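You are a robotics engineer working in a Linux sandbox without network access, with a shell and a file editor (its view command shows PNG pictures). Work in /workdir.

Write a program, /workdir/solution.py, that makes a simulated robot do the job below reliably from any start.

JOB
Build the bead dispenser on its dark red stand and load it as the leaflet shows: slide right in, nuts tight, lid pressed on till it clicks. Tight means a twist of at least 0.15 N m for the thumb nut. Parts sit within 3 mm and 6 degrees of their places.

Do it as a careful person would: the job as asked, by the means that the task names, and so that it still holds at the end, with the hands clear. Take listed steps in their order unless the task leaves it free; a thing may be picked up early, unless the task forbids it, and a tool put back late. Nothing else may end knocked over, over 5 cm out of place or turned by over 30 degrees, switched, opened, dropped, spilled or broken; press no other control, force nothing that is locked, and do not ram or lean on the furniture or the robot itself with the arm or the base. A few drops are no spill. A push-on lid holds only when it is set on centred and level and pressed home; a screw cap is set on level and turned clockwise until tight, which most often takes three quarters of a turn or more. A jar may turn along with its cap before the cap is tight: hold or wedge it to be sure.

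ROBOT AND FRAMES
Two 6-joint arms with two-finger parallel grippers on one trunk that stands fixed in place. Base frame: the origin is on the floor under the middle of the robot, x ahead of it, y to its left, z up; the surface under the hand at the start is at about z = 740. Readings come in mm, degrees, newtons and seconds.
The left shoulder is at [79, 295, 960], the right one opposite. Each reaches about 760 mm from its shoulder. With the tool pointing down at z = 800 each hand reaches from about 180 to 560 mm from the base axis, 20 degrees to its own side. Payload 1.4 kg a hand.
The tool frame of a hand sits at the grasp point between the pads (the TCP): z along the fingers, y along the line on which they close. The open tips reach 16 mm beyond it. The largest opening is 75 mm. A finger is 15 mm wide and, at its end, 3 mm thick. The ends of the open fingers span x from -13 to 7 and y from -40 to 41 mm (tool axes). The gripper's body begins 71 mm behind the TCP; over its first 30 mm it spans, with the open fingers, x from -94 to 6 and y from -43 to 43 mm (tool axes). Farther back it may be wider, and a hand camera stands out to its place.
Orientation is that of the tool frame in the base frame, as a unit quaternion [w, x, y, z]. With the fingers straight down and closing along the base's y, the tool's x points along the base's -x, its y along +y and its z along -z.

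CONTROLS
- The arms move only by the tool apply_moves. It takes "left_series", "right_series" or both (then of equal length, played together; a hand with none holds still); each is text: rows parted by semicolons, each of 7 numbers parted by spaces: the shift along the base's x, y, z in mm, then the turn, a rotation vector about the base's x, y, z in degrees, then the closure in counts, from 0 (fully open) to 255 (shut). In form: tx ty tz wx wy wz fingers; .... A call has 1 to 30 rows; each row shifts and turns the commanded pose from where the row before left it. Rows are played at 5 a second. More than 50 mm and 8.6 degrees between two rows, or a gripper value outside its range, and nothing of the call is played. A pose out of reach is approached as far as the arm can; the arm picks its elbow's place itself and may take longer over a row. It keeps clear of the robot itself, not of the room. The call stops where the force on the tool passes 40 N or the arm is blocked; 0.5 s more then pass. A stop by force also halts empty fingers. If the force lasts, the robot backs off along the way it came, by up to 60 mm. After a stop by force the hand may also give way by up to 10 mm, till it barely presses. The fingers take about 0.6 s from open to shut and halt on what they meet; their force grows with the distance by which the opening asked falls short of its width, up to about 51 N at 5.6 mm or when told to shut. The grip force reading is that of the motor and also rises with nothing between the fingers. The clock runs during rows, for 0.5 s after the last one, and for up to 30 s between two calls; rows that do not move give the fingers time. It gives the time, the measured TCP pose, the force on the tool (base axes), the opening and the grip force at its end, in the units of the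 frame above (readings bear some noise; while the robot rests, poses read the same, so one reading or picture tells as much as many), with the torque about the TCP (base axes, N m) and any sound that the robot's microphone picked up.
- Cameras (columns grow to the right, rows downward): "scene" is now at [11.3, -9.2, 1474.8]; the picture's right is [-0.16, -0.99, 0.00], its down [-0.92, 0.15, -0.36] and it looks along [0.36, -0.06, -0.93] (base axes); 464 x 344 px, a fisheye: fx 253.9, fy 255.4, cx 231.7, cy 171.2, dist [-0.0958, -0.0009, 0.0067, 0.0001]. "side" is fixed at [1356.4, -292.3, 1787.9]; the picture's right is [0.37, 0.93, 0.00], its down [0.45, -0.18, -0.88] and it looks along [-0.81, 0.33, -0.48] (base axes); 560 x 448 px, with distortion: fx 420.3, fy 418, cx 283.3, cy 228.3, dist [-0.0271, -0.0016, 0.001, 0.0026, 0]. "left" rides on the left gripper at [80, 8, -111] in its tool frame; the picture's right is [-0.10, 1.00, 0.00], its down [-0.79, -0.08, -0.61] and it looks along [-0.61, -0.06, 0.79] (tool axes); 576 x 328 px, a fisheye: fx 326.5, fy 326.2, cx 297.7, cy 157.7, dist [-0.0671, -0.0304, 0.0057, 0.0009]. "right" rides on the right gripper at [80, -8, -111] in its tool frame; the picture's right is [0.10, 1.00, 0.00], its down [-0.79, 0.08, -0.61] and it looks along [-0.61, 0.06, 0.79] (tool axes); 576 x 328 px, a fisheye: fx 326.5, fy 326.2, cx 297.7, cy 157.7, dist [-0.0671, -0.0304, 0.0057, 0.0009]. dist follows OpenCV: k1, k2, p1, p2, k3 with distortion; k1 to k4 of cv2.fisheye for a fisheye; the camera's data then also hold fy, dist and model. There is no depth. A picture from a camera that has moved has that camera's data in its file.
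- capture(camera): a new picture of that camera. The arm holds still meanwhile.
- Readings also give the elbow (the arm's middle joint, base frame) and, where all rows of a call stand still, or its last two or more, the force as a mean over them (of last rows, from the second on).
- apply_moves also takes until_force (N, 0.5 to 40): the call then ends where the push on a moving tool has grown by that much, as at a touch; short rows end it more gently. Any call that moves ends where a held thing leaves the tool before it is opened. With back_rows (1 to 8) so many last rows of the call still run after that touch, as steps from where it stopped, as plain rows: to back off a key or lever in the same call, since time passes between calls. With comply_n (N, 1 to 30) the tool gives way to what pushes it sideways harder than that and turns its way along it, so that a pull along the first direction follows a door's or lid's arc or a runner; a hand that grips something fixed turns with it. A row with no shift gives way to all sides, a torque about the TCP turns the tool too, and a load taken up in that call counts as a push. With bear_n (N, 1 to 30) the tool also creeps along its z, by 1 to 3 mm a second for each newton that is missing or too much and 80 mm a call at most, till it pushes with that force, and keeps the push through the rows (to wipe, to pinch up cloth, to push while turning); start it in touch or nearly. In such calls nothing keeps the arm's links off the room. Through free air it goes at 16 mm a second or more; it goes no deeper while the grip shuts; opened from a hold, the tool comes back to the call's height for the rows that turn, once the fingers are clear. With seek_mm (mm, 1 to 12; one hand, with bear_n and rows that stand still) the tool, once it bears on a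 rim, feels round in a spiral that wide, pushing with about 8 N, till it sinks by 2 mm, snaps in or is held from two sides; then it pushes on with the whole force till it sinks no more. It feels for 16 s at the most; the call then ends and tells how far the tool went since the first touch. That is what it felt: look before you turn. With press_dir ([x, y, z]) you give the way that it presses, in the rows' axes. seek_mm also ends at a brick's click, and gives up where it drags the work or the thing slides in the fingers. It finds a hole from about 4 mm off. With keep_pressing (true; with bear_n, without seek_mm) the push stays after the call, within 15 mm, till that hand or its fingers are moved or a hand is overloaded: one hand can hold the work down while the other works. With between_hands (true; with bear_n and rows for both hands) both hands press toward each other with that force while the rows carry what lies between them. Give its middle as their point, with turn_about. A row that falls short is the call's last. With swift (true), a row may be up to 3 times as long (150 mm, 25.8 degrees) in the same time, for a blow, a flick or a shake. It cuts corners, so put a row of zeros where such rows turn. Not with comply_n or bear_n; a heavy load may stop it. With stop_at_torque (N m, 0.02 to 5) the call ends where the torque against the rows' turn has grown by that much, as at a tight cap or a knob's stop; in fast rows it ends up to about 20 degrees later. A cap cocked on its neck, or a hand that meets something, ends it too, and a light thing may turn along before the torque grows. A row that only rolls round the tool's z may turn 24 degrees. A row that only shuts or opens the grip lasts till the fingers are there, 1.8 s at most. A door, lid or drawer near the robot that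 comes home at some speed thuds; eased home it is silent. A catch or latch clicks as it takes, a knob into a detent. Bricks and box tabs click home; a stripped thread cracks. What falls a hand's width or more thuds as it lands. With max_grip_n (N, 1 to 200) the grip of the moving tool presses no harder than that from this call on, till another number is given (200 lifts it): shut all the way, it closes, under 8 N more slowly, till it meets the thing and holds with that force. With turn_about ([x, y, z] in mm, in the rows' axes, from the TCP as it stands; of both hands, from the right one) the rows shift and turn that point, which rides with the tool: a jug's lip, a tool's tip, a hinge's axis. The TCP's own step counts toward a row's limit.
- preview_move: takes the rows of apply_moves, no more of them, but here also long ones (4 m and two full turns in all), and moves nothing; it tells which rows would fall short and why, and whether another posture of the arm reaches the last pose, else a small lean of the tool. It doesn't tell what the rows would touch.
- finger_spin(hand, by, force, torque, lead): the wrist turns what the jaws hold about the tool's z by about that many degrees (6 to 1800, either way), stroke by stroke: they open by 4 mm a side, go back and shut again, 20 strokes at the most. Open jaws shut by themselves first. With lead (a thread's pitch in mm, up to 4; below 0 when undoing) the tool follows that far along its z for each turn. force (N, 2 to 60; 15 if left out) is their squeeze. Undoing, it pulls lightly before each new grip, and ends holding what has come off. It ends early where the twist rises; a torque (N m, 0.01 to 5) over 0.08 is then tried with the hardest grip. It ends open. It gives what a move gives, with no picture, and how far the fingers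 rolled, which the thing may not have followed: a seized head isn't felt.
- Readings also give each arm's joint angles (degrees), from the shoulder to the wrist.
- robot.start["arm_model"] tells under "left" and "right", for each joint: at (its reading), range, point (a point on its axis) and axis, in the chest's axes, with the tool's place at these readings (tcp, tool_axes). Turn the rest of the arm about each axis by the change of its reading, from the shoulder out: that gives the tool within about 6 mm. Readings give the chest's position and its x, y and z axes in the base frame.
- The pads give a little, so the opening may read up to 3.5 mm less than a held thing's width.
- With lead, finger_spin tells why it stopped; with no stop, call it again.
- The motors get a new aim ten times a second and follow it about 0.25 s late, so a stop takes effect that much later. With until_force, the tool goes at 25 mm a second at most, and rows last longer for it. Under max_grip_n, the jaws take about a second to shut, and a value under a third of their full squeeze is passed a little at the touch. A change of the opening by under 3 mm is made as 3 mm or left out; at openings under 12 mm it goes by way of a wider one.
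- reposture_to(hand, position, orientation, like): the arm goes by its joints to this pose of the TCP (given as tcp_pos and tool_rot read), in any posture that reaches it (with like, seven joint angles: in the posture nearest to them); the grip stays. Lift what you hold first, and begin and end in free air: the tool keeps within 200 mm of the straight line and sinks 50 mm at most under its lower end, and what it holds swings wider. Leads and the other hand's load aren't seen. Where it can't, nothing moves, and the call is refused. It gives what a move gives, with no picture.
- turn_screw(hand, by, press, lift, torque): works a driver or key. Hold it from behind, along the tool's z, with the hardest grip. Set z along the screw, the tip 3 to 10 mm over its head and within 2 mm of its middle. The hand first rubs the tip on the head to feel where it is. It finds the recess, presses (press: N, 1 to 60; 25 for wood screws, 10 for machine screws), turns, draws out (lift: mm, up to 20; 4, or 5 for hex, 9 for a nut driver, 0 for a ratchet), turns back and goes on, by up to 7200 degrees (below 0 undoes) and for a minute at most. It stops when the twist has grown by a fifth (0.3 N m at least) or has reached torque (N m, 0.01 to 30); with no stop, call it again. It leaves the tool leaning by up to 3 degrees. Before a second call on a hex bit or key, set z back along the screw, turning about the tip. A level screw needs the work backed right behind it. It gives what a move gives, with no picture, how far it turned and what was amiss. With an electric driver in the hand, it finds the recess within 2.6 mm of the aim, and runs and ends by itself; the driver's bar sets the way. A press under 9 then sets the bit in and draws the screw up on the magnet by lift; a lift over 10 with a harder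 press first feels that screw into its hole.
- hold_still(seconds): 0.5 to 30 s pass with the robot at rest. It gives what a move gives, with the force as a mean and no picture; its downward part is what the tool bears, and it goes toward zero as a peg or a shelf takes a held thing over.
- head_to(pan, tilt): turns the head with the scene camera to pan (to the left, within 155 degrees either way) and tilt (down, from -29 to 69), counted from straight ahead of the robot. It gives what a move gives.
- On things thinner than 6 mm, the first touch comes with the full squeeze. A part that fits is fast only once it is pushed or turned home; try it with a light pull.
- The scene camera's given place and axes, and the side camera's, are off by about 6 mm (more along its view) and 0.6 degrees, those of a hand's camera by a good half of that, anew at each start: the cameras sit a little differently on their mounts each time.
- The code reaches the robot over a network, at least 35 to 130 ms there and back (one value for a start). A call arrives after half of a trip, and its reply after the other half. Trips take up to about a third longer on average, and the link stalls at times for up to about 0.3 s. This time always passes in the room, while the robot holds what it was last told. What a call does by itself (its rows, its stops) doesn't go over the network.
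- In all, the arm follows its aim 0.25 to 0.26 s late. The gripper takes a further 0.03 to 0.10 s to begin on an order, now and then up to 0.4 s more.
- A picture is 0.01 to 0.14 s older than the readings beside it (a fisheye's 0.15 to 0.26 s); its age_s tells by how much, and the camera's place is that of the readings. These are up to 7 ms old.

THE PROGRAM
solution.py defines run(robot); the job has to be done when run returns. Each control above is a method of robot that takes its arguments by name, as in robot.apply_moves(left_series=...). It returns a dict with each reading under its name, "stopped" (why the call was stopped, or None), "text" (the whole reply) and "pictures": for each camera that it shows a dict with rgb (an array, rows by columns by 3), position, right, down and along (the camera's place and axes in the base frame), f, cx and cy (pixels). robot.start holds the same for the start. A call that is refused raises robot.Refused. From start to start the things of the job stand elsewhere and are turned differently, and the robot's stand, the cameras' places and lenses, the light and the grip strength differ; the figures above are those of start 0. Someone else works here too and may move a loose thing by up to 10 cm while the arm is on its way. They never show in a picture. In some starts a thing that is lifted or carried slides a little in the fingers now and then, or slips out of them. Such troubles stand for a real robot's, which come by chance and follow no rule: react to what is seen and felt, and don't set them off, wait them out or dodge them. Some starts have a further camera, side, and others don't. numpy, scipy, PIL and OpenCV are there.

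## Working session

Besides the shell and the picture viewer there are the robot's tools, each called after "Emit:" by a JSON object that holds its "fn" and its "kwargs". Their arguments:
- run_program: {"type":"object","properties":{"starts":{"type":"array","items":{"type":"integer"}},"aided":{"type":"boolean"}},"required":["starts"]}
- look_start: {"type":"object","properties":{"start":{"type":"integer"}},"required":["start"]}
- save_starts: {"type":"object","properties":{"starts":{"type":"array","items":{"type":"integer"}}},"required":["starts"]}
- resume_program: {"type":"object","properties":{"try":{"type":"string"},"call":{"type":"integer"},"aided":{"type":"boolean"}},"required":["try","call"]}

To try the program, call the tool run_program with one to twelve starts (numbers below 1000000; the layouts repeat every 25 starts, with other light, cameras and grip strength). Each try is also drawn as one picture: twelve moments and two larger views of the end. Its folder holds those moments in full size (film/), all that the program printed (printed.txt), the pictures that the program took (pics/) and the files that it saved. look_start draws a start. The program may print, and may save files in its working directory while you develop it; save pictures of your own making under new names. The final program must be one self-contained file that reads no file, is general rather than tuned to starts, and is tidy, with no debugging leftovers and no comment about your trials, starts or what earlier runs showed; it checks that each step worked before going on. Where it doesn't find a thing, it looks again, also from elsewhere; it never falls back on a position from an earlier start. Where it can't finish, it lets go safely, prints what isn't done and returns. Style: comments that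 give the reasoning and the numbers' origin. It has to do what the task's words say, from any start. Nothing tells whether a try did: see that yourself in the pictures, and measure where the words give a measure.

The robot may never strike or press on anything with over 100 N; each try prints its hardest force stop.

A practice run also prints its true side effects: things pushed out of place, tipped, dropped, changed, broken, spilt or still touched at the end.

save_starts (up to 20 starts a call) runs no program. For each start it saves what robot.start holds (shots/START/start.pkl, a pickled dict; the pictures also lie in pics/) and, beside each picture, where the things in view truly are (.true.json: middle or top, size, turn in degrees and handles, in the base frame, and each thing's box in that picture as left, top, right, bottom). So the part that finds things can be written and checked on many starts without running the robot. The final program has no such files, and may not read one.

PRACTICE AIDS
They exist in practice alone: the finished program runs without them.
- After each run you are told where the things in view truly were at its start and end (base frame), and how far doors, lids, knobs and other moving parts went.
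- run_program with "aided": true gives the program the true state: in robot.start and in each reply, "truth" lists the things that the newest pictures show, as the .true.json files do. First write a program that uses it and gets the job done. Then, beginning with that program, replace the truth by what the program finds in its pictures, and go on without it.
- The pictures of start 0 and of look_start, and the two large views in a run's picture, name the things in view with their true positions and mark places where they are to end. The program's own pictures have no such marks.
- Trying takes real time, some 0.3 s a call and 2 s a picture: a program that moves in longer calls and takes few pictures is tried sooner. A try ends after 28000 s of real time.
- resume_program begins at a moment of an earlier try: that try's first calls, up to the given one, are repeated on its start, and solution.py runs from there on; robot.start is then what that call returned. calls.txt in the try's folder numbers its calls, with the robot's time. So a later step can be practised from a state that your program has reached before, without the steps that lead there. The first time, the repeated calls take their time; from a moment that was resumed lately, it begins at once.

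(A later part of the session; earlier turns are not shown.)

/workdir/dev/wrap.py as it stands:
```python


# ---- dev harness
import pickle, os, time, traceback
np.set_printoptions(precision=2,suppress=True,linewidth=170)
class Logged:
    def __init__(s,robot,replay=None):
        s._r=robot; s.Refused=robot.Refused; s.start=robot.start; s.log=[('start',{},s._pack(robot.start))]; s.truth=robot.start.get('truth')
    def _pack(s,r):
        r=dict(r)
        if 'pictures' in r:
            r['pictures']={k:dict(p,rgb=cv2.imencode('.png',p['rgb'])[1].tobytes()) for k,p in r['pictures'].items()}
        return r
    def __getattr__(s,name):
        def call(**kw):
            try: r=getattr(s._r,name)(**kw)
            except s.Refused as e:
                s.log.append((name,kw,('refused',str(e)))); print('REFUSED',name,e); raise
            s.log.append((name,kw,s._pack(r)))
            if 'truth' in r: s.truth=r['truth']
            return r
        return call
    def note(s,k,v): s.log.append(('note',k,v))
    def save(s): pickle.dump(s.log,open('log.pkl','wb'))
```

Emit:
{"fn": "run_program", "kwargs": {"starts": [1,4,12,19], "aided": true}}

```text
start 1: the program ran to its end; ended at 1268 s after 468 calls; force stops 0; side effects: dispenser nut is still touched; picture: runs/030_start1/film.png
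truly, at the start (base frame, mm): dispenser slide middle [447.0, 426.0, 759.0], turned -155.0 degrees; dispenser cover middle [350.0, 213.0, 750.0], turned 173.0 degrees; dispenser tube middle [323.0, 119.0, 781.0], turned 13.0 degrees; catch cup middle [350.0, 33.0, 749.0], turned -7.0 degrees; gumball bead middle [546.0, 98.0, 762.0], turned -117.0 degrees; gumball bead middle [489.0, -46.0, 750.0], turned 75.0 degrees; gumball bead middle [538.0, -101.0, 750.0], turned -156.0 degrees; thumb nut middle [464.0, 340.0, 747.0], turned -29.0 degrees; dispenser lid middle [665.0, 137.0, 746.0], turned 61.0 degrees; capsule cup middle [535.0, -248.0, 754.0], turned -90.0 degrees; puffy flower charm middle [595.0, -335.0, 746.0], turned -60.0 degrees; puffy heart charm middle [605.0, -400.0, 746.0], turned -85.0 degrees; puffy butterfly charm middle [601.0, -460.0, 746.0], turned -78.0 degrees; capsule cup middle [615.0, -250.0, 754.0], turned -90.0 degrees; capsule cup middle [580.0, -175.0, 754.0], turned -90.0 degrees; bead rest middle [521.0, 51.0, 747.0], turned -96.0 degrees
truly, at the end (base frame, mm): dispenser slide middle [447.0, 426.0, 759.0], turned -155.0 degrees; dispenser cover middle [350.0, 213.0, 750.0], turned 173.0 degrees; dispenser tube middle [323.0, 119.0, 781.0], turned 13.0 degrees; catch cup middle [350.0, 33.0, 749.0], turned -7.0 degrees; gumball bead middle [489.0, -46.0, 750.0], turned 75.0 degrees; gumball bead middle [538.0, -101.0, 750.0], turned -156.0 degrees; thumb nut middle [376.0, -150.0, 784.0], turned -83.0 degrees; dispenser lid middle [665.0, 137.0, 746.0], turned 61.0 degrees; capsule cup middle [535.0, -248.0, 754.0], turned -90.0 degrees; capsule cup middle [580.0, -175.0, 754.0], turned -90.0 degrees; bead rest middle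 [521.0, 51.0, 747.0], turned -96.0 degrees; capsule cup middle [615.0, -250.0, 754.0], turned -90.0 degrees; puffy flower charm middle [595.0, -335.0, 746.0], turned -60.0 degrees; puffy heart charm middle [605.0, -400.0, 746.0], turned -85.0 degrees; puffy butterfly charm middle [601.0, -460.0, 746.0], turned -78.0 degrees

start 4: the program ran to its end; ended at 1233 s after 476 calls; force stops 0; side effects: dispenser nut is still touched; picture: runs/030_start4/film.png
truly, at the start (base frame, mm): dispenser slide middle [635.0, -22.0, 759.0], turned -44.0 degrees; dispenser cover middle [604.0, -315.0, 750.0], turned 48.0 degrees; dispenser tube middle [463.0, -453.0, 781.0], turned 51.0 degrees; catch cup middle [517.0, -81.0, 749.0], turned 80.0 degrees; gumball bead middle [413.0, -192.0, 750.0], turned 17.0 degrees; gumball bead middle [281.0, -278.0, 750.0], turned -95.0 degrees; gumball bead middle [311.0, -331.0, 762.0], turned -63.0 degrees; thumb nut middle [578.0, -147.0, 747.0], turned 32.0 degrees; thumb nut middle [643.0, -218.0, 747.0], turned -30.0 degrees; dispenser lid middle [522.0, -397.0, 746.0], turned -128.0 degrees; bead rest middle [331.0, -316.0, 747.0], turned -134.0 degrees; capsule cup middle [251.0, -569.0, 754.0], turned -135.0 degrees; capsule cup middle [168.0, -589.0, 754.0], turned -135.0 degrees; dispenser leaflet middle [606.0, -540.0, 873.0], turned -135.0 degrees; capsule cup middle [223.0, -647.0, 754.0], turned -135.0 degrees
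truly, at the end (base frame, mm): dispenser slide middle [635.0, -22.0, 759.0], turned -44.0 degrees; dispenser cover middle [604.0, -315.0, 750.0], turned 48.0 degrees; dispenser tube middle [463.0, -453.0, 781.0], turned 51.0 degrees; catch cup middle [517.0, -81.0, 749.0], turned 80.0 degrees; gumball bead middle [413.0, -192.0, 750.0], turned 17.0 degrees; gumball bead middle [281.0, -278.0, 750.0], turned -95.0 degrees; gumball bead middle [311.0, -331.0, 762.0], turned -63.0 degrees; thumb nut middle [289.0, -181.0, 785.0], turned -133.0 degrees; thumb nut middle [643.0, -218.0, 747.0], turned -30.0 degrees; dispenser lid middle [522.0, -397.0, 746.0], turned -128.0 degrees; bead rest middle [331.0, -316.0, 747.0], turned -134.0 degrees; capsule cup middle [251.0, -569.0, 754.0], turned -135.0 degrees; capsule cup middle [168.0, -589.0, 754.0], turned -135.0 degrees

start 12: the program ran to its end; ended at 1048 s after 421 calls; force stops 1, the hardest at 40 N; side effects: dispenser nut is still touched; picture: runs/030_start12/film.png
truly, at the start (base frame, mm): dispenser slide middle [356.0, 352.0, 759.0], turned -95.0 degrees; dispenser cover middle [546.0, 367.0, 750.0], turned -93.0 degrees; dispenser tube middle [602.0, -13.0, 781.0], turned 174.0 degrees; catch cup middle [589.0, -117.0, 749.0], turned 169.0 degrees; gumball bead middle [507.0, 33.0, 750.0], turned 19.0 degrees; gumball bead middle [358.0, -74.0, 750.0], turned 10.0 degrees; gumball bead middle [397.0, -117.0, 750.0], turned 141.0 degrees; thumb nut middle [339.0, 161.0, 747.0], turned -45.0 degrees; thumb nut middle [499.0, 244.0, 747.0], turned -101.0 degrees; dispenser lid middle [530.0, 1.0, 746.0], turned -158.0 degrees; capsule cup middle [485.0, -348.0, 754.0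], turned -90.0 degrees; puffy flower charm middle [545.0, -434.0, 746.0], turned -60.0 degrees; bead rest middle [423.0, -46.0, 747.0], turned -83.0 degrees; capsule cup middle [530.0, -275.0, 754.0], turned -90.0 degrees; capsule cup middle [565.0, -350.0, 754.0], turned -90.0 degrees; puffy heart charm middle [555.0, -500.0, 746.0], turned -85.0 degrees
truly, at the end (base frame, mm): dispenser slide middle [356.0, 352.0, 759.0], turned -95.0 degrees; dispenser cover middle [546.0, 367.0, 750.0], turned -93.0 degrees; dispenser tube middle [602.0, -13.0, 781.0], turned 174.0 degrees; catch cup middle [589.0, -117.0, 749.0], turned 169.0 degrees; gumball bead middle [507.0, 33.0, 750.0], turned 19.0 degrees; gumball bead middle [358.0, -74.0, 750.0], turned 10.0 degrees; gumball bead middle [397.0, -117.0, 750.0], turned 141.0 degrees; thumb nut middle [279.0, 202.0, 785.0], turned -98.0 degrees; thumb nut middle [499.0, 244.0, 747.0], turned -101.0 degrees; dispenser lid middle [530.0, 1.0, 746.0], turned -158.0 degrees; bead rest middle [423.0, -46.0, 747.0], turned -83.0 degrees; capsule cup middle [485.0, -348.0, 754.0], turned -90.0 degrees

start 19: the program ran to its end; ended at 624 s after 242 calls; force stops 0; side effects: dispenser nut is still touched; picture: runs/030_start19/film.png
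truly, at the start (base frame, mm): dispenser slide middle [440.0, 292.0, 759.0], turned 90.0 degrees; dispenser cover middle [582.0, 359.0, 750.0], turned -156.0 degrees; dispenser tube middle [636.0, -110.0, 781.0], turned 0.0 degrees; catch cup middle [656.0, -37.0, 749.0], turned -134.0 degrees; gumball bead middle [506.0, 43.0, 750.0], turned -57.0 degrees; gumball bead middle [421.0, -26.0, 750.0], turned -123.0 degrees; gumball bead middle [399.0, -121.0, 750.0], turned -173.0 degrees; thumb nut middle [393.0, 174.0, 747.0], turned -90.0 degrees; thumb nut middle [587.0, 250.0, 747.0], turned 103.0 degrees; dispenser lid middle [550.0, -45.0, 746.0], turned -157.0 degrees; capsule cup middle [535.0, -348.0, 754.0], turned -90.0 degrees; puffy flower charm middle [594.0, -435.0, 746.0], turned -60.0 degrees; bead rest middle [475.0, -55.0, 747.0], turned -90.0 degrees; capsule cup middle [580.0, -275.0, 754.0], turned -90.0 degrees; puffy heart charm middle [605.0, -500.0, 746.0], turned -85.0 degrees; capsule cup middle [615.0, -350.0, 754.0], turned -90.0 degrees
truly, at the end (base frame, mm): dispenser slide middle [440.0, 292.0, 759.0], turned 90.0 degrees; dispenser cover middle [582.0, 359.0, 750.0], turned -156.0 degrees; dispenser tube middle [636.0, -110.0, 781.0], turned 0.0 degrees; catch cup middle [656.0, -37.0, 749.0], turned -134.0 degrees; gumball bead middle [506.0, 43.0, 750.0], turned -57.0 degrees; gumball bead middle [399.0, -121.0, 750.0], turned -173.0 degrees; thumb nut middle [325.0, 199.0, 784.0], turned -100.0 degrees; thumb nut middle [587.0, 250.0, 747.0], turned 103.0 degrees; dispenser lid middle [550.0, -45.0, 746.0], turned -157.0 degrees; bead rest middle [475.0, -55.0, 747.0], turned -90.0 degrees
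```

```bash
cd /workdir; for r in runs/030_*; do echo == $r; grep -h -E "DROP|RECOV|FAILED|Error|Trace|Looking|TAKE|INSPECT" $r/out.txt | sed 's/np.float64//g' | awk '/INSPECT/{n++; if(n%2)next}1' | cut -c1-110; done
```

```text
== runs/030_start1
TAKE nut left 5.0 25 5 [459.72 331.52 739.49] #53
DROP [425.  -6. 740.] [([398.0, 26.0, 747.0], 180)] #69
  INSPECT [396.44  15.25 748.83] 180 [(0.71), (0.66), (0.59)] #85
TAKE nut left 44.6 -130 350 [396.48  15.28 755.83] #85
  INSPECT [ 308.6  -147.09  743.9 ] 0 [(0.72), (0.73), (0.69)] #112
TAKE nut left 5.0 25 285 [ 308.58 -147.11  736.9 ] #112
RECOVERED [([314.0, -139.0, 783.0], 0)] #128
DROP [305. -87. 740.] [([299.0, -113.0, 747.0], 180)] #135
  INSPECT [ 297.82 -116.38  757.76] 52 [(0.0), (0.06), 0.0] #146
TAKE nut right 5.2 0 165 [ 297.82 -110.87  753.43] #146
Looking again for nut: it isn't where it was #150
  INSPECT [ 260.28 -162.63  743.65] 180 [(0.66), (0.66), (0.67)] #166
TAKE nut left 47.2 -130 115 [ 260.3  -162.64  750.65] #166
  INSPECT [ 304.28 -144.58  744.18] 0 [(0.72), (0.73), (0.69)] #197
TAKE nut left 5.0 25 285 [ 304.25 -144.61  737.18] #197
RECOVERED [([304.0, -139.0, 784.0], 0)] #215
DROP [305. -87. 740.] [([320.0, -141.0, 747.0], 0)] #222
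  INSPECT [ 314.75 -149.03  744.49] 0 [(0.72), (0.73), (0.73)] #233
TAKE nut left 5.0 25 285 [ 314.74 -149.06  737.49] #233
RECOVERED [([320.0, -141.0, 783.0], 0)] #247
DROP [425.  74. 740.] [([411.0, 121.0, 747.0], 180)] #253
  INSPECT [409.59 110.82 746.15] 180 [(0.66), (0.6), (0.66)] #263
TAKE nut right 45.9 -130 260 [409.58 110.85 753.15] #263
  INSPECT [ 387.43 -224.01  747.59] 90 [(0.62), (0.66), (0.67)] #330
TAKE nut right 17.8 55 0 [ 386.72 -230.97  747.61] #330
  INSPECT [ 375.67 -159.    743.57] 0 [(0.7), (0.73), (0.72)] #359
TAKE nut left 5.0 25 285 [ 375.64 -159.04  736.57] #359
RECOVERED [([371.0, -152.0, 782.0], 0)] #375
DROP [305. -87. 740.] [([273.0, -52.0, 747.0], 180)] #382
  INSPECT [270.77 -62.5  747.35] 180 [(0.72), (0.68), (0.64)] #393
TAKE nut right 45.4 -130 230 [270.79 -62.5  754.35] #393
  INSPECT [ 384.14 -298.48  747.75] 89 [(0.67), (0.65), (0.6)] #423
TAKE nut right 17.7 55 0 [ 383.17 -305.41  747.69] #423
  INSPECT [ 377.21 -159.66  743.98] 0 [(0.71), (0.73), (0.71)] #453
TAKE nut left 5.0 25 285 [ 377.18 -159.67  736.98] #453
RECOVERED [([376.0, -150.0, 784.0], 0)] #468
== runs/030_start12
TAKE nut left 4.8 20 5 [343.7  171.06 740.19] #40
DROP [306.  16. 740.] [([302.0, -30.0, 747.0], 180)] #56
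  INSPECT [311.74 -20.69 747.13] 180 [(0.7), (0.73), (0.63)] #68
TAKE nut left 45.4 -130 75 [311.76 -20.72 754.13] #68
  INSPECT [275.8  228.79 749.26] 90 [(0.56), (0.66), (0.6)] #98
TAKE nut left 21.2 -60 180 [277.71 222.05 749.24] #98
  INSPECT [282.43 223.85 745.36] 0 [(0.71), (0.68), (0.72)] #130
TAKE nut left 4.8 20 260 [282.43 223.83 738.36] #130
RECOVERED [([272.0, 215.0, 787.0], 1)] #142
DROP [267. -48. 740.] [([253.0, -52.0, 747.0], 0)] #148
  INSPECT [262.96 -43.51 746.62] 0 [(0.69), (0.7), (0.7)] #161
TAKE nut left 4.9 -5 55 [262.97 -43.52 739.62] #161
RECOVERED [([253.0, -52.0, 786.0], 0)] #174
DROP [306.  16. 740.] [([293.0, -32.0, 747.0], 180)] #180
  INSPECT [303.29 -23.21 747.  ] 180 [(0.68), (0.73), (0.61)] #192
TAKE nut left 45.5 -130 85 [303.3  -23.24 754.  ] #192
  INSPECT [277.61 228.97 749.77] 90 [(0.6), (0.59), (0.64)] #224
TAKE nut left 21.1 -60 185 [280.59 222.64 749.78] #224
Looking again for nut: the hand can't get down to it #231
  INSPECT [279.53 229.24 749.8 ] 90 [(0.58), (0.64), (0.67)] #241
TAKE nut left 20.8 -60 185 [282.42 222.86 749.8 ] #241
  INSPECT [281.46 223.4  745.46] 0 [(0.72), (0.66), (0.7)] #274
TAKE nut left 4.8 20 255 [281.45 223.4  738.46] #274
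RECOVERED [([273.0, 213.0, 786.0], 1)] #286
DROP [314.  88. 740.] [([341.0, 67.0, 747.0], 180)] #292
  INSPECT [350.67  76.85 747.4 ] 180 [(0.65), (0.65), (0.7)] #302
TAKE nut right 45.3 -130 285 [350.66  76.89 754.4 ] #302
  INSPECT [ 379.46 -290.95  743.6 ] 0 [(0.61), (0.71), (0.72)] #331
TAKE nut right 4.8 0 0 [ 379.4  -290.93  736.6 ] #331
TAKE nut left 4.8 20 285 [305.67  17.09 740.  ] #346
RECOVERED [([292.0, 8.0, 784.0], 0)] #359
DROP [306.  16. 740.] [([327.0, -31.0, 747.0], 180)] #365
  INSPECT [337.84 -21.3  746.36] 180 [(0.72), (0.72), (0.58)] #377
TAKE nut left 45.8 -130 85 [337.85 -21.33 753.36] #377
  INSPECT [286.24 211.8  745.61] 0 [(0.7), (0.68), (0.71)] #410
TAKE nut left 4.8 20 285 [286.26 211.78 738.61] #410
RECOVERED [([279.0, 202.0, 785.0], 0)] #421
== runs/030_start19
TAKE nut left 6.0 30 5 [388.67 178.91 739.02] #38
DROP [312. -71. 740.] [([307.0, -69.0, 747.0], 0)] #57
  INSPECT [310.25 -67.62 746.08] 0 [(0.72), (0.73), (0.68)] #68
TAKE nut left 6.0 30 285 [310.22 -67.58 739.08] #68
RECOVERED [([305.0, -68.0, 784.0], 1)] #83
DROP [312. -71. 740.] [([375.0, -96.0, 747.0], 0)] #91
  INSPECT [380.5  -93.33 746.02] 0 [(0.71), (0.65), (0.73)] #102
TAKE nut left 6.0 30 355 [380.49 -93.32 739.02] #102
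RECOVERED [([374.0, -98.0, 783.0], 1)] #115
DROP [328.   1. 740.] [([321.0, -3.0, 747.0], 0)] #121
  INSPECT [324.97  -0.61 746.62] 0 [(0.68), (0.68), (0.66)] #132
TAKE nut left 6.0 30 285 [325.    -0.59 739.62] #132
RECOVERED [([322.0, -4.0, 785.0], 0)] #144
DROP [312. -71. 740.] [([309.0, -74.0, 747.0], 0)] #150
  INSPECT [313.79 -71.68 745.81] 0 [(0.72), (0.7), (0.69)] #161
TAKE nut left 6.0 30 285 [313.79 -71.7  738.81] #161
Looking again for nut: it isn't where it was #166
  INSPECT [ 224.9  -102.23  749.43] 0 [(0.7)] #174
TAKE nut left 10.0 -25 45 [ 224.89 -102.25  742.43] #174
RECOVERED [([223.0, -101.0, 783.0], 0)] #185
DROP [359.  66. 740.] [([406.0, 93.0, 750.0], 90)] #191
  INSPECT [410.07  96.18 749.14] 90 [(0.68), (0.56), (0.69)] #201
TAKE nut left 16.4 -40 180 [413.26  89.96 749.19] #201
  INSPECT [328.26 200.51 746.48] 0 [(0.69), (0.69), (0.68)] #230
TAKE nut left 6.0 30 285 [328.27 200.51 739.48] #230
RECOVERED [([325.0, 199.0, 784.0], 0)] #242
== runs/030_start4
TAKE nut right 2.0 0 265 [ 589.96 -148.12  739.56] #65
DROP [ 348. -123.  740.] [([356.0, -93.0, 747.0], 180)] #81
  INSPECT [367.1  -93.83 748.66] 180 [(0.68), (0.72), (0.68)] #91
TAKE nut left 44.7 -130 115 [367.09 -93.86 755.66] #91
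  INSPECT [423.89  -8.84 749.42] 0 [(0.65), (0.69), (0.65)] #122
TAKE nut right 0.0 0 75 [423.92  -8.83 742.42] #122
RECOVERED [([414.0, -9.0, 783.0], 0)] #133
DROP [381. -55. 740.] [([365.0, -64.0, 750.0], 90)] #139
  INSPECT [377.23 -64.3  750.57] 90 [(0.68), (0.64), (0.65)] #149
TAKE nut right 15.6 -40 180 [378.93 -57.51 750.61] #149
  INSPECT [ 302.78 -180.74  746.89] 0 [(0.65), (0.62), (0.68)] #177
TAKE nut right 0.0 0 25 [ 302.78 -180.73  739.89] #177
RECOVERED [([292.0, -179.0, 785.0], 0)] #187
DROP [381. -55. 740.] [([404.0, -37.0, 747.0], 180)] #193
  INSPECT [414.39 -36.57 748.53] 180 [(0.69), (0.7), (0.71)] #213
TAKE nut right 44.8 -130 235 [414.37 -36.57 755.53] #213
  INSPECT [ 300.06 -184.22  750.03] 89 [(0.56), (0.6), (0.61)] #241
TAKE nut right 16.9 -50 180 [ 302.34 -177.61  749.93] #241
  INSPECT [ 303.36 -179.65  747.43] 0 [(0.61), (0.63), (0.66)] #267
TAKE nut right 0.0 0 25 [ 303.35 -179.66  740.43] #267
RECOVERED [([292.0, -177.0, 785.0], 0)] #277
DROP [ 348. -123.  740.] [([314.0, -140.0, 747.0], 180)] #283
  INSPECT [ 324.79 -141.21  748.79] 180 [(0.66), (0.71), (0.63)] #293
TAKE nut left 44.6 -130 80 [ 324.8  -141.24  755.79] #293
  INSPECT [444.98  -1.19 751.94] 90 [(0.66), (0.63), (0.63)] #323
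TAKE nut left 23.3 75 350 [438.85  -4.57 751.93] #323
Looking again for nut: it slipped out of the fingers #341
  INSPECT [392.96 -54.2  748.76] 0 [(0.67), (0.69), (0.62)] #353
TAKE nut right 0.0 0 25 [393.   -54.21 741.76] #353
RECOVERED [([382.0, -54.0, 784.0], 0)] #363
DROP [ 348. -123.  740.] [([374.0, -123.0, 747.0], 180)] #369
  INSPECT [ 385.82 -124.17  747.64] 180 [(0.71), (0.71), (0.69)] #409
TAKE nut left 45.2 -130 95 [ 385.81 -124.21  754.64] #409
  INSPECT [384.75 -63.74 751.44] 90 [(0.68), (0.61), (0.49)] #440
TAKE nut right 15.1 -40 180 [387.69 -57.39 751.43] #440
  INSPECT [ 300.85 -181.96  746.62] 0 [(0.66), (0.58), (0.64)] #466
TAKE nut right 0.0 0 25 [ 300.83 -181.96  739.62] #466
RECOVERED [([289.0, -181.0, 785.0], 0)] #476
```

```bash
cd /workdir; cat build.sh; wc -l src/*.py; ./build.sh; wc -l solution.py; awk 'length>120{c++} END{print c" lines over 120"}' solution.py; awk 'length>110{c++} END{print c" lines over 110"}' solution.py; python3 -m pyflakes solution.py 2>&1 | head
```

```text
#!/bin/bash
# ./build.sh -> final file (DEV lines stripped);  ./build.sh dev -> with the logging harness
cd /workdir
if [ "$1" = dev ]; then (echo 'import os; os.environ["OPENBLAS_NUM_THREADS"]="1"'; cat src/*.py dev/wrap.py dev/main.py) > solution.py
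else cat src/*.py | grep -v '# DEV$' > solution.py; fi
python3 -m py_compile solution.py && wc -l solution.py
   167 src/a_geom.py
   219 src/b_shapes.py
   250 src/c_vision.py
   199 src/d_arm.py
   127 src/e_plan.py
   252 src/f_cell.py
   251 src/g_find.py
   355 src/h_handle.py
   385 src/i_job.py
  2205 total
2179 solution.py
2179 solution.py
16 lines over 120
48 lines over 110
python3.13: No module named pyflakes
```

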